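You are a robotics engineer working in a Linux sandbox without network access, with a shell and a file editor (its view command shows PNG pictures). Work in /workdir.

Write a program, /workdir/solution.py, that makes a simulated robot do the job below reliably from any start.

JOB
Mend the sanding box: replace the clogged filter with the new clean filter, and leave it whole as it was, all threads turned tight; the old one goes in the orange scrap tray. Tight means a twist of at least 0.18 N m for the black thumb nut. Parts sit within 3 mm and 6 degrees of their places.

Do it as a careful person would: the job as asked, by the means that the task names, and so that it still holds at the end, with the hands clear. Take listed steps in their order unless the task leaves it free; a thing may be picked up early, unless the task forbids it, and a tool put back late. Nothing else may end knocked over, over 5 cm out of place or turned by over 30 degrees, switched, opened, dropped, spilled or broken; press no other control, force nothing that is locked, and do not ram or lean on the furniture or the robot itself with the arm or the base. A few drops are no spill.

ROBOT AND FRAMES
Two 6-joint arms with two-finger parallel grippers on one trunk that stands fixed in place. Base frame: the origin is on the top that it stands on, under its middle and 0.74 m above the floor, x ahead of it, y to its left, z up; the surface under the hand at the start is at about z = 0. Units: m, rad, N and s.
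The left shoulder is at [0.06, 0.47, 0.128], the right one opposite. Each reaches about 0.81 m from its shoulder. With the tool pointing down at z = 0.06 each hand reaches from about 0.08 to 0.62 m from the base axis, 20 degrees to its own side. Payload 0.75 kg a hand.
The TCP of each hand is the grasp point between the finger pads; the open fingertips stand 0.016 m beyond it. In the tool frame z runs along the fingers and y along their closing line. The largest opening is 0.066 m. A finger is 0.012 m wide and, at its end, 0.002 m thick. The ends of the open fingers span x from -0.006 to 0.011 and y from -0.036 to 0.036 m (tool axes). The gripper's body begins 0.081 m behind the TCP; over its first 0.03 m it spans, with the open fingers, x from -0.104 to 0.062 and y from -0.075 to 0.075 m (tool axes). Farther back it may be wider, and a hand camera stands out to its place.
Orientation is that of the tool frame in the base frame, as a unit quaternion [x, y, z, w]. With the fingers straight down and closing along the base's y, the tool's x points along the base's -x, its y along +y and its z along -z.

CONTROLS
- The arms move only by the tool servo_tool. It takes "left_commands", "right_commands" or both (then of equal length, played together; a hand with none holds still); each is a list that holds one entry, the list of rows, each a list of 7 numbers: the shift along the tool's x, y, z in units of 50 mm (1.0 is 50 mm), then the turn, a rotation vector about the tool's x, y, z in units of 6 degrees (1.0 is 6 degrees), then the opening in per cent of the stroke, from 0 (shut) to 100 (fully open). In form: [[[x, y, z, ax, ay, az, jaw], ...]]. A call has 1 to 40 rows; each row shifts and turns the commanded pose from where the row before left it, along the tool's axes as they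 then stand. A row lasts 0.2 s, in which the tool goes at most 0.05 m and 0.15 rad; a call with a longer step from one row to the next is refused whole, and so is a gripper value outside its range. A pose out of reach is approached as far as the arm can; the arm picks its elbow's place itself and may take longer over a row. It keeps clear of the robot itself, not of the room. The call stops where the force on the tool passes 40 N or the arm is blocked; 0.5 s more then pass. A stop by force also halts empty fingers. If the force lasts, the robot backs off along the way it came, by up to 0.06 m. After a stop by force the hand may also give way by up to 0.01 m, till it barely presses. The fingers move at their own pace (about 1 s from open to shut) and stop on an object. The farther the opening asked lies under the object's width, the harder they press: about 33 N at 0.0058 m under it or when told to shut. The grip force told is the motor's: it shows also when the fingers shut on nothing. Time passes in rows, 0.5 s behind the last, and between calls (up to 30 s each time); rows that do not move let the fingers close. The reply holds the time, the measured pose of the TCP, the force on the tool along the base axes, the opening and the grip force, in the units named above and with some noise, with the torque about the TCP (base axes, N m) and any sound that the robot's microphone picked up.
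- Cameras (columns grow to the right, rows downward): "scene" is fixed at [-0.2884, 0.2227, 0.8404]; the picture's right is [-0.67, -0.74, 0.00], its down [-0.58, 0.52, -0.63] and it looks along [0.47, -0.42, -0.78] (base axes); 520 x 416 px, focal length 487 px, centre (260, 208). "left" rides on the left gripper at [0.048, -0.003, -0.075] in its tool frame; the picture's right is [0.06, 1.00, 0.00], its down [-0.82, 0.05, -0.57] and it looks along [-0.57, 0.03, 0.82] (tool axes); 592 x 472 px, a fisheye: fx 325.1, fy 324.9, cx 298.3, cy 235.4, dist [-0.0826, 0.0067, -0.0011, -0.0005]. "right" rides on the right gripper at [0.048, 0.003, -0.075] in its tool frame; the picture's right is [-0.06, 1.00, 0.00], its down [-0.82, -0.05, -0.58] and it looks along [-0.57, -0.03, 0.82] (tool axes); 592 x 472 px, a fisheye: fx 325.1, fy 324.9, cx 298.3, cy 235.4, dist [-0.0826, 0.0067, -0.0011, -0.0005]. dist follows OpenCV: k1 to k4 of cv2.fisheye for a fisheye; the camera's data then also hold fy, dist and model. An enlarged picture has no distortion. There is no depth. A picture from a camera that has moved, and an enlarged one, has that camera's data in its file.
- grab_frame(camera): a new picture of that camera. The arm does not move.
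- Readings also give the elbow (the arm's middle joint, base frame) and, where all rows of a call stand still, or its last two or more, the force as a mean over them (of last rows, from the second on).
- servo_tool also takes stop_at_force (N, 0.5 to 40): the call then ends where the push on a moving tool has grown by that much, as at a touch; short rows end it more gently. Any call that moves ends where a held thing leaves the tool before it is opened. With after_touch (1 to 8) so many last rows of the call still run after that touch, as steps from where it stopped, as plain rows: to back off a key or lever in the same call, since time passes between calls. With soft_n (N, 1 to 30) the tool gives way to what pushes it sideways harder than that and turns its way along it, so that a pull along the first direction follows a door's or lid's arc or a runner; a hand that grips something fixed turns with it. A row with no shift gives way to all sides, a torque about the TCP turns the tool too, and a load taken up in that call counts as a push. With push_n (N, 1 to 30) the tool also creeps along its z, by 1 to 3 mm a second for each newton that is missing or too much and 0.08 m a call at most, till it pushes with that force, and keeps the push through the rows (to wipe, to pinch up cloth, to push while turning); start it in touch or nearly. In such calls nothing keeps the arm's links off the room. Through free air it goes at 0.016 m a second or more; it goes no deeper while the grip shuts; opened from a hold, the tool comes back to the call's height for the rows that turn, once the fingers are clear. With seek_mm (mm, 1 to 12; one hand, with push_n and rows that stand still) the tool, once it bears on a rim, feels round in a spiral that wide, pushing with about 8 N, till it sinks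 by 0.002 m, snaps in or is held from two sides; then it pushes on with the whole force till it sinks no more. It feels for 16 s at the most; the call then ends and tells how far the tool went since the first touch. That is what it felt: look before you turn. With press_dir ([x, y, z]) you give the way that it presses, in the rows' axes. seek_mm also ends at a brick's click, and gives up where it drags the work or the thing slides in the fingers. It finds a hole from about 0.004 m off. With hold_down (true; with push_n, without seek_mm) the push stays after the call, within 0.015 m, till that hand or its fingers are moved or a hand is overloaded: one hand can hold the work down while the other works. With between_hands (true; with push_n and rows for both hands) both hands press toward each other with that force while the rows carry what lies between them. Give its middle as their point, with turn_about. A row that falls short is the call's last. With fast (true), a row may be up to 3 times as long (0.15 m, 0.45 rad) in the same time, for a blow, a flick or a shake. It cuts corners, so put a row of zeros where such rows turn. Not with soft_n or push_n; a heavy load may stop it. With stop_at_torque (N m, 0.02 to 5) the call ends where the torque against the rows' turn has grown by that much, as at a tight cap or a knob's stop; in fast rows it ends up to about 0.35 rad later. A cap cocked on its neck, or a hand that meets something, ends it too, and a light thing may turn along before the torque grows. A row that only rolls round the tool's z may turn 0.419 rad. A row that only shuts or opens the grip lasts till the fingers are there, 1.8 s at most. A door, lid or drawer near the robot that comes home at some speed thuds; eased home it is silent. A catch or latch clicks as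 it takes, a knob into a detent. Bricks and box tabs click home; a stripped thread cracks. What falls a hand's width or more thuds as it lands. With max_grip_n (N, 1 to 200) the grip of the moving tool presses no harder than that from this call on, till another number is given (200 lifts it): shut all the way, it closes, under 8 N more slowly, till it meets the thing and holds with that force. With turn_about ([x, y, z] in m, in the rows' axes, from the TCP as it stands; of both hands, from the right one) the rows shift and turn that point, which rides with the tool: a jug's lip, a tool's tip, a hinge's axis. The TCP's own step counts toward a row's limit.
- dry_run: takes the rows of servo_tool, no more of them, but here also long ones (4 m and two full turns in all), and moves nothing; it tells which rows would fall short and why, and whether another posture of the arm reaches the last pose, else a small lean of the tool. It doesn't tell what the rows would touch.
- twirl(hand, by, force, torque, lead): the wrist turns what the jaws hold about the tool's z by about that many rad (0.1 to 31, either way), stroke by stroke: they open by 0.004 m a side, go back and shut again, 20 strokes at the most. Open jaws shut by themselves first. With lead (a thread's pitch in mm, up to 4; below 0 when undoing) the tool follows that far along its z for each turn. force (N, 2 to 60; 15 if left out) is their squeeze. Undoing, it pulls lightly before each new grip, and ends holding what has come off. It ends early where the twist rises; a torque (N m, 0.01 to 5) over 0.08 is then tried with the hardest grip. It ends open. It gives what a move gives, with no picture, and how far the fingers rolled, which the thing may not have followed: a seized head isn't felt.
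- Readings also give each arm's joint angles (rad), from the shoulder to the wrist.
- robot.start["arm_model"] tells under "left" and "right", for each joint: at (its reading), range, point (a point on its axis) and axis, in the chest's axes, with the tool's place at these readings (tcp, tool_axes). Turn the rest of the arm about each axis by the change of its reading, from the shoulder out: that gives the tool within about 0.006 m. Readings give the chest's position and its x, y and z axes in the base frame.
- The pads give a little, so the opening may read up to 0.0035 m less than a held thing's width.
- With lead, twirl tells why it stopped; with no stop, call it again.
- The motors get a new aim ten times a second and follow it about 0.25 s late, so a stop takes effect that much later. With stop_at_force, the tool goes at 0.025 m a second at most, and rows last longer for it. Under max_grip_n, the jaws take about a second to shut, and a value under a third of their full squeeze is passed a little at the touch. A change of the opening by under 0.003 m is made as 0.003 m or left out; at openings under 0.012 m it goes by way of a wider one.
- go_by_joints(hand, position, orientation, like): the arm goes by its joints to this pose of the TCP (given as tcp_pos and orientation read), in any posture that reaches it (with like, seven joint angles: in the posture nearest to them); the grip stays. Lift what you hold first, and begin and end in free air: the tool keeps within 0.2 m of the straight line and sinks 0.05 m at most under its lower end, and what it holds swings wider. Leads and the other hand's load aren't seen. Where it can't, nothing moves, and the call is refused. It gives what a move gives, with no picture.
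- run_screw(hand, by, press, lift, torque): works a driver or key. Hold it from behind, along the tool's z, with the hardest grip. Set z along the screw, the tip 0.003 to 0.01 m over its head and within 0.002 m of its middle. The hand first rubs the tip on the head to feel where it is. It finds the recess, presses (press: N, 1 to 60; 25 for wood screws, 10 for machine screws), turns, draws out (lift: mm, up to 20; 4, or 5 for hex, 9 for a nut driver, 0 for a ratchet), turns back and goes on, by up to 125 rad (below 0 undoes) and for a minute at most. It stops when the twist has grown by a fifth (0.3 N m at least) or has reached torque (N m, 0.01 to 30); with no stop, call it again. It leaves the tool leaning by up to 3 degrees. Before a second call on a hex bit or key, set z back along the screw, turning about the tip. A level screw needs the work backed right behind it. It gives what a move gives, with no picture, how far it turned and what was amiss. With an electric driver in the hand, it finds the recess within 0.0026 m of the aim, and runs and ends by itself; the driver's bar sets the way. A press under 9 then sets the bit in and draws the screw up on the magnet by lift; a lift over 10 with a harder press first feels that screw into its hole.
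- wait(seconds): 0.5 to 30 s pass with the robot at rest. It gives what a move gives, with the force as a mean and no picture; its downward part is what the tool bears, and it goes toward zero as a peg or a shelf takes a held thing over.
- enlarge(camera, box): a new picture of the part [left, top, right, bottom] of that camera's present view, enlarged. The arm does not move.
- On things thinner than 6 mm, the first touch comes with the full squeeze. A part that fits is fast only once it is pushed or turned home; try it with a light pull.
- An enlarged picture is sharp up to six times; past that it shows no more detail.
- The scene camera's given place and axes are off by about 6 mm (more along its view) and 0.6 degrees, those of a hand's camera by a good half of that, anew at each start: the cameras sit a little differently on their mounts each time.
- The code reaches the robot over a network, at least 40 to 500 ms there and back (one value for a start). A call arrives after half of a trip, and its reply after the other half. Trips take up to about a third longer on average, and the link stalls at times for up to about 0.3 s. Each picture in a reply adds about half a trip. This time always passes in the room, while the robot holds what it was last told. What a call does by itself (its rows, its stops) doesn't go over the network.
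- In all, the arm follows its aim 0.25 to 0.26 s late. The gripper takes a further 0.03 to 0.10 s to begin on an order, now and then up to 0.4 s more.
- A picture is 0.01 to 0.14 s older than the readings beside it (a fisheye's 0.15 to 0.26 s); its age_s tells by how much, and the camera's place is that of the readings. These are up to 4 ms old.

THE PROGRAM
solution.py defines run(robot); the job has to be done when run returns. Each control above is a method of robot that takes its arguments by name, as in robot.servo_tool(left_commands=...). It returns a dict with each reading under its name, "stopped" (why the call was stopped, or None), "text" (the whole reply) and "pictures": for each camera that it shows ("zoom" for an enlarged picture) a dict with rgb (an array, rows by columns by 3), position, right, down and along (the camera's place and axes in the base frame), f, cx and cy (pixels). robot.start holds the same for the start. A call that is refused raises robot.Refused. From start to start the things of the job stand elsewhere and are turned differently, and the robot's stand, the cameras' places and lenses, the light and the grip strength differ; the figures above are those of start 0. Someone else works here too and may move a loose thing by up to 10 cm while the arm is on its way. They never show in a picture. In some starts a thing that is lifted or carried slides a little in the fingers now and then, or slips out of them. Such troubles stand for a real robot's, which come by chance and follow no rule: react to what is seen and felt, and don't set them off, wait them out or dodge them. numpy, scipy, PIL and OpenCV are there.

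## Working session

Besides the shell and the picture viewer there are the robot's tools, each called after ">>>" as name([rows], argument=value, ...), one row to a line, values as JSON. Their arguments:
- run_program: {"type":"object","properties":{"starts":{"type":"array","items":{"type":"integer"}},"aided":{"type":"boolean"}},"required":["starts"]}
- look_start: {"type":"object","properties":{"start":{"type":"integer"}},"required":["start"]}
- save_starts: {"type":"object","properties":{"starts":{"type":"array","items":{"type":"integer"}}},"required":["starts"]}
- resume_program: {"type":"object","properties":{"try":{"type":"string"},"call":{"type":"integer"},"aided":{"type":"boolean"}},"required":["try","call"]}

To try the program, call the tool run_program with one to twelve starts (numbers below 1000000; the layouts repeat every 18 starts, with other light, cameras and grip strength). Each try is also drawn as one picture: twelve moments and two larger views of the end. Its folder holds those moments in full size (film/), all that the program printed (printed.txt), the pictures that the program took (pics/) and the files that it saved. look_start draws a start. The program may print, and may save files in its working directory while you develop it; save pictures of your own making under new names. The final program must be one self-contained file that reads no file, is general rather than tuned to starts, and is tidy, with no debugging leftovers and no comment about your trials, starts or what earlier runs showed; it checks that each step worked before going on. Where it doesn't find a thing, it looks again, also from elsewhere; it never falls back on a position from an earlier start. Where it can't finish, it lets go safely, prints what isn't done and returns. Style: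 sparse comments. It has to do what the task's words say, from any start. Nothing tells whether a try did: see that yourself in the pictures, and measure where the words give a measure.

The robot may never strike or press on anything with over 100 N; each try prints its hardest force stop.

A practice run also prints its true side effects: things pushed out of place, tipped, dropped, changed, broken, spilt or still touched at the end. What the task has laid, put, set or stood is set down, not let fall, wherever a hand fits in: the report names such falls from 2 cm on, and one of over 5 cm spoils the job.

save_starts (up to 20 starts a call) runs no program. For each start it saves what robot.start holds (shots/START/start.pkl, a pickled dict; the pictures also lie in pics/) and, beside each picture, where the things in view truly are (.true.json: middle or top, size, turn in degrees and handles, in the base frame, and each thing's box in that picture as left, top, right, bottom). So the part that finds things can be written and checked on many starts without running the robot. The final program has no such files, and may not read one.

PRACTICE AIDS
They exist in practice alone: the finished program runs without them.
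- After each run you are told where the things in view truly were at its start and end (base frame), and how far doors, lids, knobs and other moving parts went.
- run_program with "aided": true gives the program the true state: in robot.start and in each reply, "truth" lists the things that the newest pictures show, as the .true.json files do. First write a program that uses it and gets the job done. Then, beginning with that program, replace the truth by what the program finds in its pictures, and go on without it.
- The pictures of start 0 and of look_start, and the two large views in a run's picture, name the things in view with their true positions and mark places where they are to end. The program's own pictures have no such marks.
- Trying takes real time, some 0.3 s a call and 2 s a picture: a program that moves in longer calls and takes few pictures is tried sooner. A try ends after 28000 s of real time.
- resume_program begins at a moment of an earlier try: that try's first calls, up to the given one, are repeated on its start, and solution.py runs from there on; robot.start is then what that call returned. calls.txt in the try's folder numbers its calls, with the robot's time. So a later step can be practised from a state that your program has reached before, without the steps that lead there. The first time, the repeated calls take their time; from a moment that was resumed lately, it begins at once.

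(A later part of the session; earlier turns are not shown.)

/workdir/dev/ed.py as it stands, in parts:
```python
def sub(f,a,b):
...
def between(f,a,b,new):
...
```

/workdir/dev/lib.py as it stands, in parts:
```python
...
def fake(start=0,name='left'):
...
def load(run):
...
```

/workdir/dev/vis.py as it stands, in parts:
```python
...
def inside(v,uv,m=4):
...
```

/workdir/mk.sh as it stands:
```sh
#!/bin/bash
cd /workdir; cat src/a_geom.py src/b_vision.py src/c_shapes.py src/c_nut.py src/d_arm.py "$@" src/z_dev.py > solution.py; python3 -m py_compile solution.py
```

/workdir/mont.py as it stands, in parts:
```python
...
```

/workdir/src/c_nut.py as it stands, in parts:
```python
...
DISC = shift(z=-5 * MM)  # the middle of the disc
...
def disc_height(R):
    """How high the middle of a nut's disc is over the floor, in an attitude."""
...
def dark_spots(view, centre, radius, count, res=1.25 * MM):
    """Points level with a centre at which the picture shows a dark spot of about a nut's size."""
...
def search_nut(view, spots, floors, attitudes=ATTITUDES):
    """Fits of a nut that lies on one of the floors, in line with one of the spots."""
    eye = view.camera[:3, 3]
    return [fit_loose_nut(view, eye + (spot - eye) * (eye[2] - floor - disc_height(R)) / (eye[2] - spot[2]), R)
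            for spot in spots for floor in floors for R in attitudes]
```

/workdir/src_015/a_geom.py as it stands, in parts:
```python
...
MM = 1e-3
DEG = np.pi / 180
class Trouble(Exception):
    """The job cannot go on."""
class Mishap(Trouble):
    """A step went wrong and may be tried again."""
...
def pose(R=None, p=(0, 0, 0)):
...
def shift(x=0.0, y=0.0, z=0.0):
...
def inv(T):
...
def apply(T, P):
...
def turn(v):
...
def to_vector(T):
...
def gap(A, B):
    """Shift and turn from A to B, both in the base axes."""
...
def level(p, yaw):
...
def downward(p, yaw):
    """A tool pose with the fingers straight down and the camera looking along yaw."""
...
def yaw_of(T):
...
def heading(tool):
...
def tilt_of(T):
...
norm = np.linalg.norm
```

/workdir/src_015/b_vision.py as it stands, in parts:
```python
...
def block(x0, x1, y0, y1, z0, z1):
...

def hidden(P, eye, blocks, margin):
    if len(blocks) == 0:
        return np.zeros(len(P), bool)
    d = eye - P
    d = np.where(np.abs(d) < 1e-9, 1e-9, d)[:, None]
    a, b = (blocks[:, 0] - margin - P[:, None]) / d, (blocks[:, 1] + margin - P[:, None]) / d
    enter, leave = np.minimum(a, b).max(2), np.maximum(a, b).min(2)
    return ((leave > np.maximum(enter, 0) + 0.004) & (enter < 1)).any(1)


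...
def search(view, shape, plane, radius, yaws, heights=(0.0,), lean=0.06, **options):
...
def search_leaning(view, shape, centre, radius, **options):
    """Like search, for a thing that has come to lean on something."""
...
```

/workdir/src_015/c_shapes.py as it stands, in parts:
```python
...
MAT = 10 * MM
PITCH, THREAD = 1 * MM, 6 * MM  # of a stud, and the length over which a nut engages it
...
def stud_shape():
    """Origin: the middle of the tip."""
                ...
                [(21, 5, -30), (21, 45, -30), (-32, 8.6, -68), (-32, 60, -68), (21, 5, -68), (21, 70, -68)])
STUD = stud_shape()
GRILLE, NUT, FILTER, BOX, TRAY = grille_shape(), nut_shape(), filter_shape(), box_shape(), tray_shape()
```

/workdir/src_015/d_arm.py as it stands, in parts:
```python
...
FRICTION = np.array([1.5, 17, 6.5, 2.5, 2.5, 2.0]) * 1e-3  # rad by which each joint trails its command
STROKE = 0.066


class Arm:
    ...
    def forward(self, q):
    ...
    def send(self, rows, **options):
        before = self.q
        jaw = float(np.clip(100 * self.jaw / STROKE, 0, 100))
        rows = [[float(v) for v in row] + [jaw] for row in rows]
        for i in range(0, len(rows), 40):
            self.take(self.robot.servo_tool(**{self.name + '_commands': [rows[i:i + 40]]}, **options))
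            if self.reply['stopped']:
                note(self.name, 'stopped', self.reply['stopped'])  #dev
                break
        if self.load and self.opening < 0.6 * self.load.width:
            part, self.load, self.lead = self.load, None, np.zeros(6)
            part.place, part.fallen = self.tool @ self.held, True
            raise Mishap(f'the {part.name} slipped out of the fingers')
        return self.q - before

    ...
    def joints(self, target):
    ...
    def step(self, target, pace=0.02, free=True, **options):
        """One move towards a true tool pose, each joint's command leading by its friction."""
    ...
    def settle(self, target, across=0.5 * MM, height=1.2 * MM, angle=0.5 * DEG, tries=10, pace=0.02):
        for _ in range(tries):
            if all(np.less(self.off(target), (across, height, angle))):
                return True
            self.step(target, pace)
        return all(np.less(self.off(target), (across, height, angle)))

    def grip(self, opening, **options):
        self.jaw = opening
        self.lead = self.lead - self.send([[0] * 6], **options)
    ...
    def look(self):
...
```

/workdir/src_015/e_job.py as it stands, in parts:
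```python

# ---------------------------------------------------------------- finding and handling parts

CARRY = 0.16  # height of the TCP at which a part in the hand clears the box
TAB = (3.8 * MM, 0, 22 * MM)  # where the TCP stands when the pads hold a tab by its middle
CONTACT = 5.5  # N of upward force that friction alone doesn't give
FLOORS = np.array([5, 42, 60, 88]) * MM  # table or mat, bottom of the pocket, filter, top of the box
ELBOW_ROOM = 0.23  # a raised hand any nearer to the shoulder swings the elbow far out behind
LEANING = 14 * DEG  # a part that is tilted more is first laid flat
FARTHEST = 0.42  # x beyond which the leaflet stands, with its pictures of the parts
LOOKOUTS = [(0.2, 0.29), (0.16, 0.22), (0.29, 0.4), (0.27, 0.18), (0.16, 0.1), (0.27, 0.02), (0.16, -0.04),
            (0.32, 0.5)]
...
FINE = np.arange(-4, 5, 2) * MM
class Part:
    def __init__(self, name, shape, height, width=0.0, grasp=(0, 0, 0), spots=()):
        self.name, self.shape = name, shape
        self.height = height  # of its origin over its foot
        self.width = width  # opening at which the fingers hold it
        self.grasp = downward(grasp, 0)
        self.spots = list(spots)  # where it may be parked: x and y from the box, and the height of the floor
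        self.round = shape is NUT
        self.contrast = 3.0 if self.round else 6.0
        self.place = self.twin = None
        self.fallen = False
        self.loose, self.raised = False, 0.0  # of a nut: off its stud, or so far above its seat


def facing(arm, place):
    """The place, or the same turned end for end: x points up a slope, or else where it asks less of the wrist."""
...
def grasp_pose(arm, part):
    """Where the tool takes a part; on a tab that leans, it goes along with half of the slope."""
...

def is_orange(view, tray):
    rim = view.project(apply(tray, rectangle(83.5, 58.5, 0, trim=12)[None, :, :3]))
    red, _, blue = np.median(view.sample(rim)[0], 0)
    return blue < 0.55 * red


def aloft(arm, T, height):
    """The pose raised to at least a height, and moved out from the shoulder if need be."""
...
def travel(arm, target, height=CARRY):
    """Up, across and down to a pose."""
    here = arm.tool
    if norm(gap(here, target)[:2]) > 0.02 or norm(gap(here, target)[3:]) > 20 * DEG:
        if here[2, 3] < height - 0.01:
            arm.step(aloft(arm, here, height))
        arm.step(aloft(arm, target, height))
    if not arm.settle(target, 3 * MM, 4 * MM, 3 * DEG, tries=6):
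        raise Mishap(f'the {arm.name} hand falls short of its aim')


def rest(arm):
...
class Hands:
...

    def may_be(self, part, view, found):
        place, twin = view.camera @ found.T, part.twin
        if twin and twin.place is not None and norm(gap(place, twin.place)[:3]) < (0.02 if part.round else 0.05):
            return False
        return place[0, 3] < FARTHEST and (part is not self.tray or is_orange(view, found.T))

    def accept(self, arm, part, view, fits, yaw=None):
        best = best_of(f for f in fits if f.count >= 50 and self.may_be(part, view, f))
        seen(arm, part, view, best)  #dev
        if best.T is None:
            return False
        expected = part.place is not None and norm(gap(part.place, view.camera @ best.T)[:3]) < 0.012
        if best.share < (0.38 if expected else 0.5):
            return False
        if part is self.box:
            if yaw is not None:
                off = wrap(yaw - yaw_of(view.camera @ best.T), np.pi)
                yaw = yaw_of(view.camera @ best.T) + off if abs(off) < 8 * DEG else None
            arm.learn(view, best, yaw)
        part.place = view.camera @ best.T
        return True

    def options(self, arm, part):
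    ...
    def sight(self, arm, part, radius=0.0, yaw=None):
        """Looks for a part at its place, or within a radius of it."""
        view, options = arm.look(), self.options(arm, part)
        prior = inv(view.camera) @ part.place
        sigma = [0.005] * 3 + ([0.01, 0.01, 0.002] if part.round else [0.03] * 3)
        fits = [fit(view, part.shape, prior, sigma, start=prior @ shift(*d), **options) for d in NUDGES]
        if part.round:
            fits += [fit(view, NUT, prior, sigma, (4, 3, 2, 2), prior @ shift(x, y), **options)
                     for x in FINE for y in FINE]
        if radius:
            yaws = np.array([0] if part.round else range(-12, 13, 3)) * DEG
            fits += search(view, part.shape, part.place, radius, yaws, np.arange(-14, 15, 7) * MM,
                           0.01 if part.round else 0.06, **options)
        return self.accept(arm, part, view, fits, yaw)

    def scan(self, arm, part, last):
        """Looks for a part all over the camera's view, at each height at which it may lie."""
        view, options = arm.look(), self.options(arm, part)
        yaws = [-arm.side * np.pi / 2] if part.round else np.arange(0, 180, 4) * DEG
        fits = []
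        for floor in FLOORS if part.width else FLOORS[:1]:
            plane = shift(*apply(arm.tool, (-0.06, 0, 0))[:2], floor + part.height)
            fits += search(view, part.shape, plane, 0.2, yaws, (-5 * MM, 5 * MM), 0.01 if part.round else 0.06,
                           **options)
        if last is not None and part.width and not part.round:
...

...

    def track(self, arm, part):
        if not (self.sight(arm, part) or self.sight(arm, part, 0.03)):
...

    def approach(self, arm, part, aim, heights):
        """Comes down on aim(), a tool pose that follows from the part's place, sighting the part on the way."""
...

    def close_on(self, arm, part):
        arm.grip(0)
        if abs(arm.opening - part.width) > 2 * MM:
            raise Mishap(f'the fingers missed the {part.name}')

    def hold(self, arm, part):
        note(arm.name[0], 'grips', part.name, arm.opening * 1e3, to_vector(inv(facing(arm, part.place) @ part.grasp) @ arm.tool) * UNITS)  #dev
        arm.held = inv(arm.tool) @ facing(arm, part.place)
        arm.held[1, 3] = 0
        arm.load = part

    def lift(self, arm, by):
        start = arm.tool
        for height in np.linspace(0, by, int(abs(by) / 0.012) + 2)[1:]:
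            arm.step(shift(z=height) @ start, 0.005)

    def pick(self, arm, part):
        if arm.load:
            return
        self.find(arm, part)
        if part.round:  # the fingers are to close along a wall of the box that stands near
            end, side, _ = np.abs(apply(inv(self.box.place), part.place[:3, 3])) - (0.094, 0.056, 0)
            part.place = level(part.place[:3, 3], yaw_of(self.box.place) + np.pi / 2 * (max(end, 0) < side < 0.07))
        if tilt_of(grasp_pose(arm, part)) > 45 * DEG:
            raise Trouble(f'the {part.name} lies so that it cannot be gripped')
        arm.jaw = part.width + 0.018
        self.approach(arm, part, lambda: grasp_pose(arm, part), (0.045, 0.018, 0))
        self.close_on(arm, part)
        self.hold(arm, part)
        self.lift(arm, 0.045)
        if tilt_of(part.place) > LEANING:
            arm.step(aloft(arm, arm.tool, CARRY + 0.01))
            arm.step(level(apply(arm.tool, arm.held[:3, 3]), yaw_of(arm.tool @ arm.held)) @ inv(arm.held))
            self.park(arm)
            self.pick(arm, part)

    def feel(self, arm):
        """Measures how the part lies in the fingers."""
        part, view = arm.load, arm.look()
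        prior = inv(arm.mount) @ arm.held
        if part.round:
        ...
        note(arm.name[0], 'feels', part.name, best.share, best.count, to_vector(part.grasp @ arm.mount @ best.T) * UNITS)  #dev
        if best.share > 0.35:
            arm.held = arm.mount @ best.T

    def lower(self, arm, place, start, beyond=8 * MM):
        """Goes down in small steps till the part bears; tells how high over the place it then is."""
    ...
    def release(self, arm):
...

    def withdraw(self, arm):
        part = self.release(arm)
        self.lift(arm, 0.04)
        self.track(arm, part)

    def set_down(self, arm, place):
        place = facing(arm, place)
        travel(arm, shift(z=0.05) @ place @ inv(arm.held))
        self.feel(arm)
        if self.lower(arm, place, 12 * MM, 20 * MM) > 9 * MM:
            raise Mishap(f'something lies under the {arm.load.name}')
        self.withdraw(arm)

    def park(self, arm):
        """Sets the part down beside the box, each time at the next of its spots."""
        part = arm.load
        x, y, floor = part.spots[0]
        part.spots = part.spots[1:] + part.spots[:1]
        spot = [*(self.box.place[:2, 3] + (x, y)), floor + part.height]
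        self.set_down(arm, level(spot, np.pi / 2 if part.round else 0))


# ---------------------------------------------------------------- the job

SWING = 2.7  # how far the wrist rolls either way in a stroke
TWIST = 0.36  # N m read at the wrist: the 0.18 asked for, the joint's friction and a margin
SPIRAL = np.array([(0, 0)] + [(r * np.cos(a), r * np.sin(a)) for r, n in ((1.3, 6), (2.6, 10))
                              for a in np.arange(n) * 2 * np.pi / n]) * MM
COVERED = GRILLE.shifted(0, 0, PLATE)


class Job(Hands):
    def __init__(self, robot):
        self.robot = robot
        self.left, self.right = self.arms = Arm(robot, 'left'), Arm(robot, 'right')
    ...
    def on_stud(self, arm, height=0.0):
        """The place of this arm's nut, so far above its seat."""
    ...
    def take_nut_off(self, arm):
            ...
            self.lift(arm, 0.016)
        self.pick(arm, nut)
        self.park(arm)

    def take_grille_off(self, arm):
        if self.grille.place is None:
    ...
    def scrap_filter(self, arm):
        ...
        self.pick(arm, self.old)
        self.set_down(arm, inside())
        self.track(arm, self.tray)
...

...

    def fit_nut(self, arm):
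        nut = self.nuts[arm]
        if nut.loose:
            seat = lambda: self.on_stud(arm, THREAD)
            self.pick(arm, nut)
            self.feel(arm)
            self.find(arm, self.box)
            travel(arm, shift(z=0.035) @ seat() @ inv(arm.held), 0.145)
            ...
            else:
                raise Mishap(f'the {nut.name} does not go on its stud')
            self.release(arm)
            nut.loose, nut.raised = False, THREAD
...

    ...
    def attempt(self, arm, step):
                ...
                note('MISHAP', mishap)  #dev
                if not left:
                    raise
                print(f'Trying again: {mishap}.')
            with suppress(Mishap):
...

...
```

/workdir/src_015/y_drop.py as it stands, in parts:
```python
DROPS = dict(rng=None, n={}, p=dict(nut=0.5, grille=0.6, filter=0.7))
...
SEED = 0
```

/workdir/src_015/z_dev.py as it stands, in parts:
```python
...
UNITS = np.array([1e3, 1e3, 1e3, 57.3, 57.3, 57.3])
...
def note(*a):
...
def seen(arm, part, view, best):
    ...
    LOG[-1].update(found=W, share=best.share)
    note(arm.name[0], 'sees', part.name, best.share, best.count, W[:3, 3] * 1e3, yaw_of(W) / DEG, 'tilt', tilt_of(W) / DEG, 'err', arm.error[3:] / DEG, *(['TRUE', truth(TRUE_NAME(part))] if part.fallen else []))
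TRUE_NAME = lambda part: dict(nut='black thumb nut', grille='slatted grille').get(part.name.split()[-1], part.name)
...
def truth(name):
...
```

```bash
cd /workdir && python3 - <<'E'
exec(open('dev/ed.py').read())
f='src/e_job.py'
sub(f,"""FARTHEST = 0.42  # x beyond which the leaflet stands, with its pictures of the parts
""","""LEAFLET = 0.42, 0.36  # it stands beyond this x and to the right of this y, and shows pictures of the parts
CLEARING = np.array([0.37, 0.54])  # from the box to where the left hand has room to lean over
MIDWAY = np.array([0.305, -0.02])  # both hands reach here
""")
sub(f,"""FLOORS = np.array([5, 42, 60, 88]) * MM  # table or mat, bottom of the pocket, filter, top of the box""",
"""FLOORS = np.array([5, 88, 42, 60]) * MM  # table or mat, top of the box, bottom of the pocket, filter""")
sub(f,"""        self.fallen = False
        self.loose, self.raised = False, 0.0  # of a nut: off its stud, or so far above its seat
""","""        self.fallen = False
        self.loose, self.raised = False, 0.0  # of a nut: off its stud, or so far above its seat
        self.upset = False  # of a nut: not known to be upright
""")
sub(f,"""def is_orange(""",'''def pinch(nut, yaw, pitch):
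    """A tool pose with the fingers on either side of a loose nut's disc."""
    depth = min(4 * MM, disc_height(nut.place) - 4.5 * MM)
    return (downward((nut.place @ DISC)[:3, 3], yaw) @ pose(turn([0, pitch, 0]))
            @ shift(-TAB[0] * nut.upset, 0, depth - 16 * MM))


def is_orange(''')
sub(f,"""            arm.step(aloft(arm, here, height))
        arm.step(aloft""","""            arm.step(aloft(arm, here, height))
        if (here[0, 3] > LEAFLET[0]) != (target[0, 3] > LEAFLET[0]) and max(here[1, 3], target[1, 3]) > LEAFLET[1]:
            arm.step(downward((0.3, 0.45, height), heading(here)))
        arm.step(aloft""")
between(f,"    def may_be(","    def accept(",'''    def may_be(self, part, view, found):
        x, y, _ = (view.camera @ found.T)[:3, 3]
        if x > LEAFLET[0] and y < LEAFLET[1]:
            return False
        if part.twin and part.twin.place is not None:
            ray = found.T[:3, 3] / norm(found.T[:3, 3])
            return norm(np.cross(ray, (inv(view.camera) @ part.twin.place)[:3, 3])) > (0.02 if part.round else 0.05)
        return part is not self.tray or is_orange(view, found.T)

''')
sub(f,"""        view, options = arm.look(), self.options(arm, part)
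        prior = inv(view.camera) @ part.place
""","""        view, options = arm.look(), self.options(arm, part)
        if part.upset:
            middle = (part.place @ DISC)[:3, 3]
            floor = middle[2] - disc_height(part.place)
            if radius:
                fits = search_nut(view, [middle] + dark_spots(view, middle, radius, 3), (floor, *FLOORS[:2]))
            else:
                fits = search_nut(view, [middle], floor + FINE[::2], [part.place[:3, :3]])
            return self.accept(arm, part, view, fits)
        prior = inv(view.camera) @ part.place
""")
between(f,"        yaws = [-arm.side * np.pi / 2] if part.round","    def track(",'''        ahead = apply(arm.tool, (-0.06, 0, 0))[:2]
        if part.round:
            part.upset = True
            fits = search_nut(view, dark_spots(view, (*ahead, 0.05), 0.2, 6), FLOORS[:2])
            return self.accept(arm, part, view, [f for f in fits if f.merit > 22])
        fits = []
        for floor in FLOORS if part.width else FLOORS[:1]:
            fits += search(view, part.shape, shift(*ahead, floor + part.height), 0.2, np.arange(0, 180, 4) * DEG,
                           (-5 * MM, 5 * MM), **options)
        if last is not None and part.width:
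            fits += search_leaning(view, part.shape, (*last[:2, 3], 0.06), 0.1, **options)
        return self.accept(arm, part, view, fits)

    def overlook(self, arm, part, **options):
        place = level(part.place[:3, 3], -arm.side * np.pi / 2) if part.round else facing(arm, part.place)
        travel(arm, aloft(arm, downward(apply(place, (-0.03, 0, 0.11)), yaw_of(place)), CARRY))
        return self.sight(arm, part, 0.12, **options)

    def find(self, arm, part, **options):
        """Brings the hand over a part; looks about if it isn't where it was seen last."""
        if not arm.load:
            arm.jaw = STROKE
        last, spots = part.place, [(x, y * arm.side) for x, y in LOOKOUTS]
        if last is not None:
            if not part.fallen and self.overlook(arm, part, **options):
                return
            x, y = last[:2, 3]
            spots.insert(0, (np.clip(x, 0.14, 0.5 if y > LEAFLET[1] else 0.33), y + 0.1 * arm.side))
        for spot in spots:
            travel(arm, aloft(arm, downward((*spot, 0), -arm.side * np.pi / 2), 0.23))
            if self.scan(arm, part, last) and self.overlook(arm, part):
                part.fallen = False
                return
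        raise Trouble(f'the {part.name} is nowhere to be seen')

''')
between(f,"    def close_on(","    def feel(",'''    def close_on(self, arm, part):
        arm.grip(0)
        if not -(15 * MM if part.upset else 2 * MM) < arm.opening - part.width < (4 * MM if part.upset else 2 * MM):
            raise Mishap(f'the fingers missed the {part.name}')

    def hold(self, arm, part):
        place = facing(arm, part.place)
        if part.round and not part.upset:
            place = level(place[:3, 3], heading(arm.tool))
        note(arm.name[0], 'grips', part.name, arm.opening * 1e3, to_vector(inv(place @ part.grasp) @ arm.tool) * UNITS)  #dev
        arm.held = inv(arm.tool) @ place
        arm.held[1, 3] = 0
        arm.load = part

    def lift(self, arm, by):
        start = arm.tool
        for height in np.linspace(0, by, int(abs(by) / 0.012) + 2)[1:]:
            arm.step(shift(z=height) @ start, 0.005)

    def take(self, arm, part, aim):
        arm.jaw = part.width + 0.018
        part.fallen = part.upset
        self.approach(arm, part, aim, (0.045, 0.018, 0))
        self.close_on(arm, part)
        part.fallen = False
        self.hold(arm, part)
        self.lift(arm, 0.045)

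    def stance(self, arm, nut):
        """The heading and the pitch at which the hand best takes a loose nut, clear of the box and the tray."""
        x, y, z = nut.place[:3, 2]
        if z < -0.8 and nut.place[0, 3] > LEAFLET[0]:
            return -np.pi / 2, 35 * DEG
        flat = abs(z) > np.cos(LEANING)
        yaws = (yaw_of(self.box.place) if flat else np.arctan2(y, x)) + np.arange(4) * np.pi / 2

        def merit(yaw, pitch):
            tool = pinch(nut, yaw, pitch)
            room = min(clearance(apply(inv(part.place) @ tool, HAND), bulk)
                       for part, bulk in ((self.box, BOX_BULK), (self.tray, TRAY_BULK)) if part.place is not None)
            wrist, skew = abs(arm.wrist(tool)), abs(tool[:3, 1] @ (x, y, z))
            return min(room, 10 * MM) - 20 * MM * abs(pitch) - 4 * MM * skew - MM * wrist - (wrist > SWING)

        return max(((yaw, pitch) for yaw in yaws for pitch in (0, -20 * DEG)), key=lambda stance: merit(*stance))

    def pick_nut(self, arm, nut):
        if arm.load:
            return
        if nut.place[0, 3] < LEAFLET[0]:
            self.find(arm, self.box)
        self.find(arm, nut)
        nut.upset = nut.place[2, 2] < np.cos(LEANING)
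        stance = self.stance(arm, nut)
        note('stance', np.array(stance) / DEG, 'axis', nut.place[:3, 2], truth('black thumb nut'))  #dev
        if not nut.upset:
            nut.place = level(nut.place[:3, 3], stance[0])
        self.take(arm, nut, lambda: pinch(nut, *stance))

    def pick(self, arm, part):
        if arm.load:
            return
        self.find(arm, part)
        if tilt_of(grasp_pose(arm, part)) > 45 * DEG:
            raise Trouble(f'the {part.name} lies so that it cannot be gripped')
        self.take(arm, part, lambda: grasp_pose(arm, part))
        if tilt_of(part.place) > LEANING:
            arm.step(aloft(arm, arm.tool, CARRY + 0.01))
            arm.step(level(apply(arm.tool, arm.held[:3, 3]), yaw_of(arm.tool @ arm.held)) @ inv(arm.held))
            self.park(arm)
            self.pick(arm, part)

''')
sub(f,"""        if best.share > 0.35:
            arm.held = arm.mount @ best.T
""","""        if best.share > 0.35:
            arm.held = arm.mount @ best.T
        return best.share > 0.35
""")
between(f,"    def withdraw(","# ------",'''    def withdraw(self, arm):
        part = self.release(arm)
        self.lift(arm, 0.04)
        if not part.upset:
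            self.track(arm, part)

    def set_down(self, arm, place):
        travel(arm, shift(z=0.05) @ place @ inv(arm.held))
        if not arm.load.upset:
            self.feel(arm)
        if self.lower(arm, place, 12 * MM, 20 * MM) > 9 * MM:
            raise Mishap(f'something lies under the {arm.load.name}')
        self.withdraw(arm)

    def put_nut(self, arm, spot, floor, least, most):
        """Sets a nut down as nearly upright as a pitch of the hand between two angles brings it."""
        x, _, z = arm.held[:3, 2]
        tool = downward(np.zeros(3), -arm.side * np.pi / 2) @ pose(turn([0, np.clip(np.arctan2(x, -z), least, most), 0]))
        R = (tool @ arm.held)[:3, :3]
        self.set_down(arm, pose(R, (*spot, floor + disc_height(R))) @ inv(DISC))

    def park(self, arm):
        """Sets the part down beside the box, each time at the next of its spots."""
        part = arm.load
        x, y, floor = part.spots[0]
        part.spots = part.spots[1:] + part.spots[:1]
        spot = self.box.place[:2, 3] + (x, y)
        if part.round:
            self.put_nut(arm, spot, floor, -22 * DEG, 10 * DEG)
        else:
            self.set_down(arm, facing(arm, shift(*spot, floor + part.height)))


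''')
sub(f,"""SWING = 2.7  # how far the wrist rolls either way in a stroke
""","")
sub(f,"""CONTACT = 5.5""","""SWING = 2.7  # how far the wrist rolls either way
CONTACT = 5.5""")
sub(f,"""        self.pick(arm, nut)
        self.park(arm)

    def take_grille""","""        self.pick_nut(arm, nut)
        self.park(arm)

    def take_grille""")
sub(f,"""    def fit_nut(self, arm):
        nut = self.nuts[arm]
        if nut.loose:
            seat = lambda: self.on_stud(arm, THREAD)
            self.pick(arm, nut)
            self.feel(arm)
""",'''    def pick_upright(self, arm, nut):
        """Ends with the nut square in the fingers; the left hand first turns up one that has fallen over."""
        for _ in range(10):
            if arm.load:
                self.park(arm)
            self.pick_nut(arm, nut)
            if not nut.upset:
                nut.upset = not self.feel(arm)
                if not nut.upset and tilt_of(arm.held) < 8 * DEG:
                    return
            elif arm is self.left:
                self.put_nut(arm, self.box.place[:2, 3] + CLEARING, 6 * MM, -45 * DEG, 35 * DEG)
            else:
                nut.spots = [(*(MIDWAY - self.box.place[:2, 3]), MAT)]
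                self.park(arm)
                rest(arm)
                self.attempt(self.left, lambda left: (self.pick_upright(left, nut), self.park(left)))
                self.attempt(self.left, rest)
        raise Trouble(f'the {nut.name} cannot be set upright')

    def fit_nut(self, arm):
        nut = self.nuts[arm]
        if nut.loose:
            seat = lambda: self.on_stud(arm, THREAD)
            self.pick_upright(arm, nut)
''')
sub(f,"""                self.feel(arm)
                self.approach(arm, self.box, lambda: seat() @ inv(arm.held), (0.016,))""","""                if not self.feel(arm) or tilt_of(arm.held) > 12 * DEG:
                    raise Mishap(f'the {nut.name} has turned in the fingers')
                self.approach(arm, self.box, lambda: seat() @ inv(arm.held), (0.016,))""")
sub(f,"""            else:
                raise Mishap(f'the {nut.name} does not go on its stud')""","""            else:
                nut.upset = True
                raise Mishap(f'the {nut.name} does not go on its stud')""")
sub(f,"""                if not left:
                    raise
""","""                if not left:
                    raise Trouble(mishap)
""")
f='src/d_arm.py'
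sub(f,"self.opening < 0.6 * self.load.width","self.opening < min(0.6 * self.load.width, 0.011)")
sub(f,"""            self.step(target, pace)
        return all""","""            self.step(target, pace)
            if norm(self.force[:2]) > SIDEWAYS:
                self.step(self.tool, free=False)
                raise Mishap(f'the {self.name} hand presses against something')
        return all""")
sub(f,"STROKE = 0.066\n","SIDEWAYS = 12.5  # N that friction alone doesn't give\nSTROKE = 0.066\n")
f='src/c_shapes.py'
sub(f,"STUD = stud_shape()\n",'''HAND = np.array([(x, s * y, 16 - up) for up in range(0, 97, 6) for x in np.linspace(-1 - 0.37 * up, 9 + 0.2 * up, 5)
                 for y in (22, 24 + 0.44 * up) for s in (1, -1)]
                + [(x, y, -81) for x in range(-104, 63, 11) for y in range(-75, 76, 15)] + [(55, 0, -65)]) * MM
BOX_BULK = np.array([block(-94, 94, -56, 56, -74, 3), block(-15, 15, -86, 86, -55, -25), block(-20, 20, -3, 3, 0, 21),
                     block(-80, -76, -2, 2, 0, 18), block(76, 80, -2, 2, 0, 18)])
TRAY_BULK = np.array([block(-85, 85, y, y + 3, -25, 0) for y in (-60, 57)]
                     + [block(x, x + 3, -60, 60, -25, 0) for x in (-85, 82)])
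STUD = stud_shape()
''')
f='src/b_vision.py'
sub(f,"def hidden(",'''def clearance(P, blocks):
    return np.maximum(blocks[:, 0] - P[:, None], P[:, None] - blocks[:, 1]).max(2).min()


def hidden(''')
sub('src/c_nut.py',"for spot in spots for floor in floors for R in attitudes]","for spot in spots for floor in floors if eye[2] > floor + 0.05 for R in attitudes]")
sub('src/e_job.py',"""        self.set_down(arm, inside())""","""        self.set_down(arm, inside())""")
sub('src/z_dev.py',"if part.fallen else","if part.fallen or part.upset else")
E
./mk.sh src/e_job.py && time python3 dev/mock.py
```

```text
11 15 ===== finding the clean filter
17 25 ===== taking off the left nut
104 147 ===== taking off the right nut
191 269 ===== taking off the grille
226 311 ===== putting the clogged filter in the tray
271 366 ===== fitting the clean filter
341 442 ===== fitting the grille
391 500 ===== fitting and tightening the left nut
486 646 ===== fitting and tightening the right nut
574 783 r twist 0.4 []
The sanding box is mended.
real	0m44.856s
user	0m43.792s
sys	0m0.371s
```

```bash
cd /workdir && cat > dev/t17.py <<'E'
exec(open('/workdir/dev/lib.py').read())
for n in ('left','right'):
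    a=fake(1,n);s=a.side
    if n=='left':print(a.limits.T)
    for p in [(0.24,0.0,0.03),(0.24,0.08*s,0.03),(0.16,0.11*s,0.03),(0.16,0.05*s,0.11),(0.33,0.1*s,0.03)]+([(0.53,0.5,0.02),(0.53,0.545,0.02),(0.53,0.545,0.16)] if s>0 else []):
        out=[]
        for yaw in (0,90,180,-90):
            for pitch in ((-20,) if p[0]<.5 else (-45,35) if yaw==-90 else (0,)):
                T=downward(p,yaw*DEG)@pose(turn([0,pitch*DEG,0]));q=a.joints(T);U,J=a.forward(q)
                out.append('%d/%d: w%.2f %.2f r%.1f sv%.2f%s'%(yaw,pitch,q[3],q[4],q[5],np.linalg.svd(J*np.r_[5,5,5,1,1,1][:,None])[1][-1],'' if np.abs(gap(T,U)).max()<1e-4 and (q>a.limits[:,0]).all() and (q<a.limits[:,1]).all() else ' BAD'))
        print(n[0],p,' | '.join(out))
E
python3 dev/t17.py
```

```text
[[-3.05 -1.82  0.03 -3.05 -1.83 -3.05]
 [ 3.05  1.22  3.11  3.05  2.2   3.05]]
l (0.24, 0.0, 0.03) 0/-20: w-0.39 1.07 r1.5 sv0.41 | 90/-20: w-0.11 1.73 r2.8 sv0.27 | 180/-20: w0.31 1.43 r-2.1 sv0.36 | -90/-20: w0.21 0.72 r-0.6 sv0.36
l (0.24, 0.08, 0.03) 0/-20: w-0.43 0.91 r1.5 sv0.43 | 90/-20: w-0.13 1.47 r2.8 sv0.44 | 180/-20: w0.31 1.28 r-2.3 sv0.46 | -90/-20: w0.29 0.62 r-0.7 sv0.31
l (0.16, 0.11, 0.03) 0/-20: w-0.44 0.91 r1.8 sv0.44 | 90/-20: w-0.08 1.37 r2.9 sv0.51 | 180/-20: w0.35 1.13 r-2.2 sv0.51 | -90/-20: w0.23 0.51 r-0.5 sv0.25
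l (0.16, 0.05, 0.11) 0/-20: w-0.37 1.22 r1.6 sv0.48 | 90/-20: w-0.07 1.72 r2.9 sv0.42 | 180/-20: w0.33 1.42 r-2.0 sv0.46 | -90/-20: w0.13 0.82 r-0.3 sv0.39
l (0.33, 0.1, 0.03) 0/-20: w-0.41 0.86 r1.3 sv0.41 | 90/-20: w-0.18 1.51 r2.6 sv0.40 | 180/-20: w0.26 1.41 r-2.4 sv0.42 | -90/-20: w0.35 0.73 r-1.0 sv0.36
l (0.53, 0.5, 0.02) 0/0: w-0.00 1.10 r-0.1 sv0.44 | 90/0: w0.00 1.10 r1.5 sv0.44 | 180/0: w0.00 1.10 r3.1 sv0.44 BAD | -90/-45: w0.74 1.42 r-2.2 sv0.43 | -90/35: w-0.64 1.23 r-1.1 sv0.44
l (0.53, 0.545, 0.02) 0/0: w-0.00 1.11 r-0.2 sv0.43 | 90/0: w0.00 1.11 r1.4 sv0.43 | 180/0: w0.00 1.11 r3.0 sv0.43 | -90/-45: w0.70 1.50 r-2.2 sv0.41 | -90/35: w-0.67 1.17 r-1.2 sv0.43
l (0.53, 0.545, 0.16) 0/0: w-0.00 1.51 r-0.2 sv0.39 | 90/0: w0.00 1.51 r1.4 sv0.39 | 180/0: w0.00 1.51 r3.0 sv0.39 | -90/-45: w0.71 1.77 r-2.0 sv0.37 | -90/35: w-0.61 1.47 r-1.4 sv0.42
r (0.24, 0.0, 0.03) 0/-20: w-0.39 1.07 r1.5 sv0.41 | 90/-20: w0.21 0.72 r-0.6 sv0.36 | 180/-20: w0.31 1.43 r-2.1 sv0.36 | -90/-20: w-0.11 1.73 r2.8 sv0.27
r (0.24, -0.08, 0.03) 0/-20: w-0.43 0.91 r1.5 sv0.43 | 90/-20: w0.29 0.62 r-0.7 sv0.31 | 180/-20: w0.31 1.28 r-2.3 sv0.46 | -90/-20: w-0.13 1.47 r2.8 sv0.44
r (0.16, -0.11, 0.03) 0/-20: w-0.44 0.91 r1.8 sv0.44 | 90/-20: w0.23 0.51 r-0.5 sv0.25 | 180/-20: w0.35 1.13 r-2.2 sv0.51 | -90/-20: w-0.08 1.37 r2.9 sv0.51
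r (0.16, -0.05, 0.11) 0/-20: w-0.37 1.22 r1.6 sv0.48 | 90/-20: w0.13 0.82 r-0.3 sv0.39 | 180/-20: w0.33 1.42 r-2.0 sv0.46 | -90/-20: w-0.07 1.72 r2.9 sv0.42
r (0.33, -0.1, 0.03) 0/-20: w-0.41 0.86 r1.3 sv0.41 | 90/-20: w0.35 0.73 r-1.0 sv0.36 | 180/-20: w0.26 1.41 r-2.4 sv0.42 | -90/-20: w-0.18 1.51 r2.6 sv0.40
```

```bash
cd /workdir && cat > src/y_nuts.py <<'E'

DROPS['p'].update(nut=0.8); SEED = 1
_steps = Job.steps
Job.steps = lambda self: [s for s in _steps(self) if 'nut' in s[0]]
E
sed -i 's/DROPS\[.n.\].get(key, 0) < 2 and/DROPS["n"].get(key, 0) < 1 and/' src/y_drop.py && ./mk.sh src/e_job.py src/y_drop.py src/y_nuts.py
```

```text
(no output)
```

>>> run_program(starts=[27,29,32,33,1,4], aided=true)

```text
start 27: the program ran to its end; ended at 1395 s after 860 calls; force stops 0; side effects: none; picture: runs/016_start27/film.png
truly, at the start (base frame, m): clean filter middle [0.114, -0.312, 0.03], turned -40.0 degrees; slatted grille middle [0.16, -0.045, 0.095], turned -90.0 degrees; black thumb nut middle [0.16, 0.033, 0.094], turned -90.0 degrees; black thumb nut middle [0.16, -0.123, 0.094], turned -90.0 degrees; clogged filter middle [0.16, -0.045, 0.062], turned -90.0 degrees; scrap tray top [0.185, 0.155, 0.014], turned -90.0 degrees; sanding box leaflet middle [0.526, -0.002, 0.133], turned -99.0 degrees; sanding box middle [0.175, -0.045, 0.056], turned -90.0 degrees; repair board middle [0.21, -0.045, 0.005], turned -90.0 degrees; orange scrap tray middle [0.185, 0.155, 0.023], turned -90.0 degrees
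truly, at the end (base frame, m): clean filter middle [0.114, -0.312, 0.03], turned -40.0 degrees; slatted grille middle [0.16, -0.045, 0.094], turned -90.0 degrees; black thumb nut middle [0.16, 0.033, 0.094], turned -152.0 degrees; black thumb nut middle [0.16, -0.123, 0.094], turned -33.0 degrees; clogged filter middle [0.16, -0.045, 0.062], turned -90.0 degrees; scrap tray top [0.184, 0.155, 0.014], turned -90.0 degrees; orange scrap tray middle [0.184, 0.155, 0.023], turned -90.0 degrees; sanding box middle [0.175, -0.045, 0.056], turned -90.0 degrees; repair board middle [0.21, -0.045, 0.005], turned -90.0 degrees; folded blue t-shirt middle [0.31, 0.653, 0.031], turned -89.0 degrees; folded blue t-shirt middle [0.313, 0.657, 0.01], turned -91.0 degrees
Trying again: the left nut slipped out of the fingers.
Trying again: the right nut slipped out of the fingers.
Trying again: the left nut slipped out of the fingers.
Trying again: the right nut slipped out of the fingers.
The sanding box is mended.

start 29: the program ran to its end; ended at 1005 s after 641 calls; force stops 0; side effects: none; picture: runs/016_start29/film.png
truly, at the start (base frame, m): clean filter middle [0.126, -0.231, 0.03], turned 24.0 degrees; slatted grille middle [0.16, -0.045, 0.095], turned -90.0 degrees; black thumb nut middle [0.16, 0.033, 0.094], turned -90.0 degrees; black thumb nut middle [0.16, -0.123, 0.094], turned -90.0 degrees; clogged filter middle [0.16, -0.045, 0.062], turned -90.0 degrees; scrap tray top [0.185, 0.155, 0.014], turned -90.0 degrees; sanding box middle [0.175, -0.045, 0.056], turned -90.0 degrees; sanding box leaflet middle [0.496, -0.017, 0.133], turned -92.0 degrees; repair board middle [0.21, -0.045, 0.005], turned -90.0 degrees; orange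 scrap tray middle [0.185, 0.155, 0.023], turned -90.0 degrees
truly, at the end (base frame, m): clean filter middle [0.126, -0.231, 0.03], turned 24.0 degrees; slatted grille middle [0.16, -0.045, 0.094], turned -90.0 degrees; black thumb nut middle [0.161, 0.033, 0.094], turned 165.0 degrees; black thumb nut middle [0.16, -0.123, 0.094], turned -80.0 degrees; clogged filter middle [0.16, -0.045, 0.062], turned -90.0 degrees; scrap tray top [0.186, 0.155, 0.014], turned -90.0 degrees; orange scrap tray middle [0.186, 0.155, 0.023], turned -90.0 degrees; sanding box middle [0.175, -0.045, 0.056], turned -90.0 degrees; repair board middle [0.21, -0.045, 0.005], turned -90.0 degrees; sanding box leaflet middle [0.496, -0.017, 0.133], turned -92.0 degrees
Trying again: the left nut slipped out of the fingers.
Trying again: the right nut slipped out of the fingers.
Trying again: the left nut slipped out of the fingers.
Trying again: the right nut slipped out of the fingers.
The sanding box is mended.

start 32: the program ran to its end; ended at 1432 s after 1010 calls; force stops 0; side effects: none; picture: runs/016_start32/film.png
truly, at the start (base frame, m): clean filter middle [0.199, -0.305, 0.03], turned -78.0 degrees; slatted grille middle [0.16, -0.045, 0.095], turned -90.0 degrees; black thumb nut middle [0.16, 0.033, 0.094], turned -90.0 degrees; black thumb nut middle [0.16, -0.123, 0.094], turned -90.0 degrees; clogged filter middle [0.16, -0.045, 0.062], turned -90.0 degrees; scrap tray top [0.185, 0.155, 0.014], turned -90.0 degrees; sanding box middle [0.175, -0.045, 0.056], turned -90.0 degrees; repair board middle [0.21, -0.045, 0.005], turned -90.0 degrees; sanding box leaflet middle [0.512, -0.023, 0.133], turned -83.0 degrees; orange scrap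 tray middle [0.185, 0.155, 0.023], turned -90.0 degrees
truly, at the end (base frame, m): clean filter middle [0.199, -0.305, 0.03], turned -78.0 degrees; slatted grille middle [0.16, -0.045, 0.094], turned -90.0 degrees; black thumb nut middle [0.16, 0.033, 0.094], turned -76.0 degrees; black thumb nut middle [0.16, -0.123, 0.094], turned 0.0 degrees; clogged filter middle [0.16, -0.045, 0.062], turned -90.0 degrees; scrap tray top [0.185, 0.155, 0.014], turned -90.0 degrees; orange scrap tray middle [0.185, 0.155, 0.023], turned -90.0 degrees; sanding box middle [0.175, -0.045, 0.056], turned -90.0 degrees; repair board middle [0.21, -0.045, 0.005], turned -90.0 degrees; sanding box leaflet middle [0.512, -0.023, 0.133], turned -83.0 degrees
Trying again: the left nut slipped out of the fingers.
Trying again: the right nut slipped out of the fingers.
The sanding box is mended.

start 33: the program ran to its end; ended at 715 s after 405 calls; force stops 0; side effects: none; picture: runs/016_start33/film.png
truly, at the start (base frame, m): clean filter middle [0.196, -0.301, 0.03], turned -175.0 degrees; slatted grille middle [0.16, -0.045, 0.095], turned -90.0 degrees; black thumb nut middle [0.16, 0.033, 0.094], turned -90.0 degrees; black thumb nut middle [0.16, -0.123, 0.094], turned -90.0 degrees; clogged filter middle [0.16, -0.045, 0.062], turned -90.0 degrees; scrap tray top [0.185, 0.155, 0.014], turned -90.0 degrees; sanding box middle [0.175, -0.045, 0.056], turned -90.0 degrees; orange scrap tray middle [0.185, 0.155, 0.023], turned -90.0 degrees; repair board middle [0.21, -0.045, 0.005], turned -90.0 degrees; sanding box leaflet middle [0.525, -0.145, 0.133], turned -98.0 degrees
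truly, at the end (base frame, m): clean filter middle [0.196, -0.301, 0.03], turned -175.0 degrees; slatted grille middle [0.16, -0.044, 0.095], turned -90.0 degrees; black thumb nut middle [0.175, -0.017, 0.095], turned 62.0 degrees; black thumb nut middle [0.301, -0.07, 0.018], turned -138.0 degrees; clogged filter middle [0.16, -0.045, 0.062], turned -90.0 degrees; scrap tray top [0.185, 0.155, 0.014], turned -90.0 degrees; orange scrap tray middle [0.185, 0.155, 0.023], turned -90.0 degrees; sanding box middle [0.175, -0.045, 0.056], turned -90.0 degrees; repair board middle [0.21, -0.045, 0.005], turned -90.0 degrees; sanding box leaflet middle [0.525, -0.145, 0.133], turned -98.0 degrees; folded blue t-shirt middle [0.31, 0.653, 0.031], turned -89.0 degrees; folded blue t-shirt middle [0.313, 0.657, 0.01], turned -91.0 degrees
Trying again: the left nut slipped out of the fingers.
Trying again: the right nut slipped out of the fingers.
Trying again: the left nut slipped out of the fingers.
Trying again: the left hand presses against something.
Trying again: the left hand falls short of its aim.
Trying again: the left hand falls short of its aim.
Trying again: the left hand falls short of its aim.
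Stopping: the left hand falls short of its aim.
Not done: fitting and tightening the left nut, fitting and tightening the right nut.

start 1: the program ran to its end; ended at 914 s after 574 calls; force stops 0; side effects: none; picture: runs/016_start1/film.png
truly, at the start (base frame, m): clean filter middle [0.163, -0.249, 0.03], turned 36.0 degrees; slatted grille middle [0.16, 0.005, 0.095], turned -90.0 degrees; black thumb nut middle [0.16, 0.083, 0.094], turned -90.0 degrees; black thumb nut middle [0.16, -0.073, 0.094], turned -90.0 degrees; clogged filter middle [0.16, 0.005, 0.062], turned -90.0 degrees; scrap tray top [0.185, 0.205, 0.014], turned -90.0 degrees; sanding box leaflet middle [0.482, 0.065, 0.133], turned -92.0 degrees; orange scrap tray middle [0.185, 0.205, 0.023], turned -90.0 degrees; sanding box middle [0.175, 0.005, 0.056], turned -90.0 degrees; repair board middle [0.21, 0.005, 0.005], turned -90.0 degrees
truly, at the end (base frame, m): clean filter middle [0.163, -0.248, 0.03], turned 36.0 degrees; slatted grille middle [0.161, 0.006, 0.094], turned -90.0 degrees; black thumb nut middle [0.16, 0.084, 0.094], turned -158.0 degrees; black thumb nut middle [0.161, -0.072, 0.094], turned 30.0 degrees; clogged filter middle [0.161, 0.006, 0.062], turned -90.0 degrees; scrap tray top [0.185, 0.206, 0.014], turned -90.0 degrees; orange scrap tray middle [0.185, 0.206, 0.023], turned -90.0 degrees; sanding box middle [0.176, 0.006, 0.056], turned -90.0 degrees; sanding box leaflet middle [0.482, 0.065, 0.133], turned -92.0 degrees; repair board middle [0.21, 0.006, 0.005], turned -90.0 degrees
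Trying again: the right nut slipped out of the fingers.
Trying again: the right nut slipped out of the fingers.
The sanding box is mended.

start 4: the program ran to its end; ended at 826 s after 505 calls; force stops 0; side effects: none; picture: runs/016_start4/film.png
truly, at the start (base frame, m): clean filter middle [0.124, -0.289, 0.03], turned -55.0 degrees; slatted grille middle [0.16, -0.045, 0.095], turned -90.0 degrees; black thumb nut middle [0.16, 0.033, 0.094], turned -90.0 degrees; black thumb nut middle [0.16, -0.123, 0.094], turned -90.0 degrees; clogged filter middle [0.16, -0.045, 0.062], turned -90.0 degrees; scrap tray top [0.185, 0.155, 0.014], turned -90.0 degrees; sanding box leaflet middle [0.498, -0.077, 0.133], turned -88.0 degrees; sanding box middle [0.175, -0.045, 0.056], turned -90.0 degrees; repair board middle [0.21, -0.045, 0.005], turned -90.0 degrees; orange scrap tray middle [0.185, 0.155, 0.023], turned -90.0 degrees
truly, at the end (base frame, m): clean filter middle [0.124, -0.289, 0.03], turned -55.0 degrees; slatted grille middle [0.16, -0.044, 0.094], turned -90.0 degrees; black thumb nut middle [0.161, 0.034, 0.094], turned -180.0 degrees; black thumb nut middle [0.16, -0.122, 0.094], turned -169.0 degrees; clogged filter middle [0.16, -0.044, 0.062], turned -90.0 degrees; scrap tray top [0.185, 0.155, 0.014], turned -90.0 degrees; orange scrap tray middle [0.185, 0.155, 0.023], turned -90.0 degrees; sanding box middle [0.175, -0.044, 0.056], turned -90.0 degrees; repair board middle [0.21, -0.045, 0.005], turned -90.0 degrees; folded blue t-shirt middle [0.31, 0.653, 0.031], turned -89.0 degrees; sanding box leaflet middle [0.498, -0.077, 0.133], turned -88.0 degrees; folded blue t-shirt middle [0.313, 0.657, 0.01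], turned -91.0 degrees
Trying again: the right nut slipped out of the fingers.
The sanding box is mended.
```

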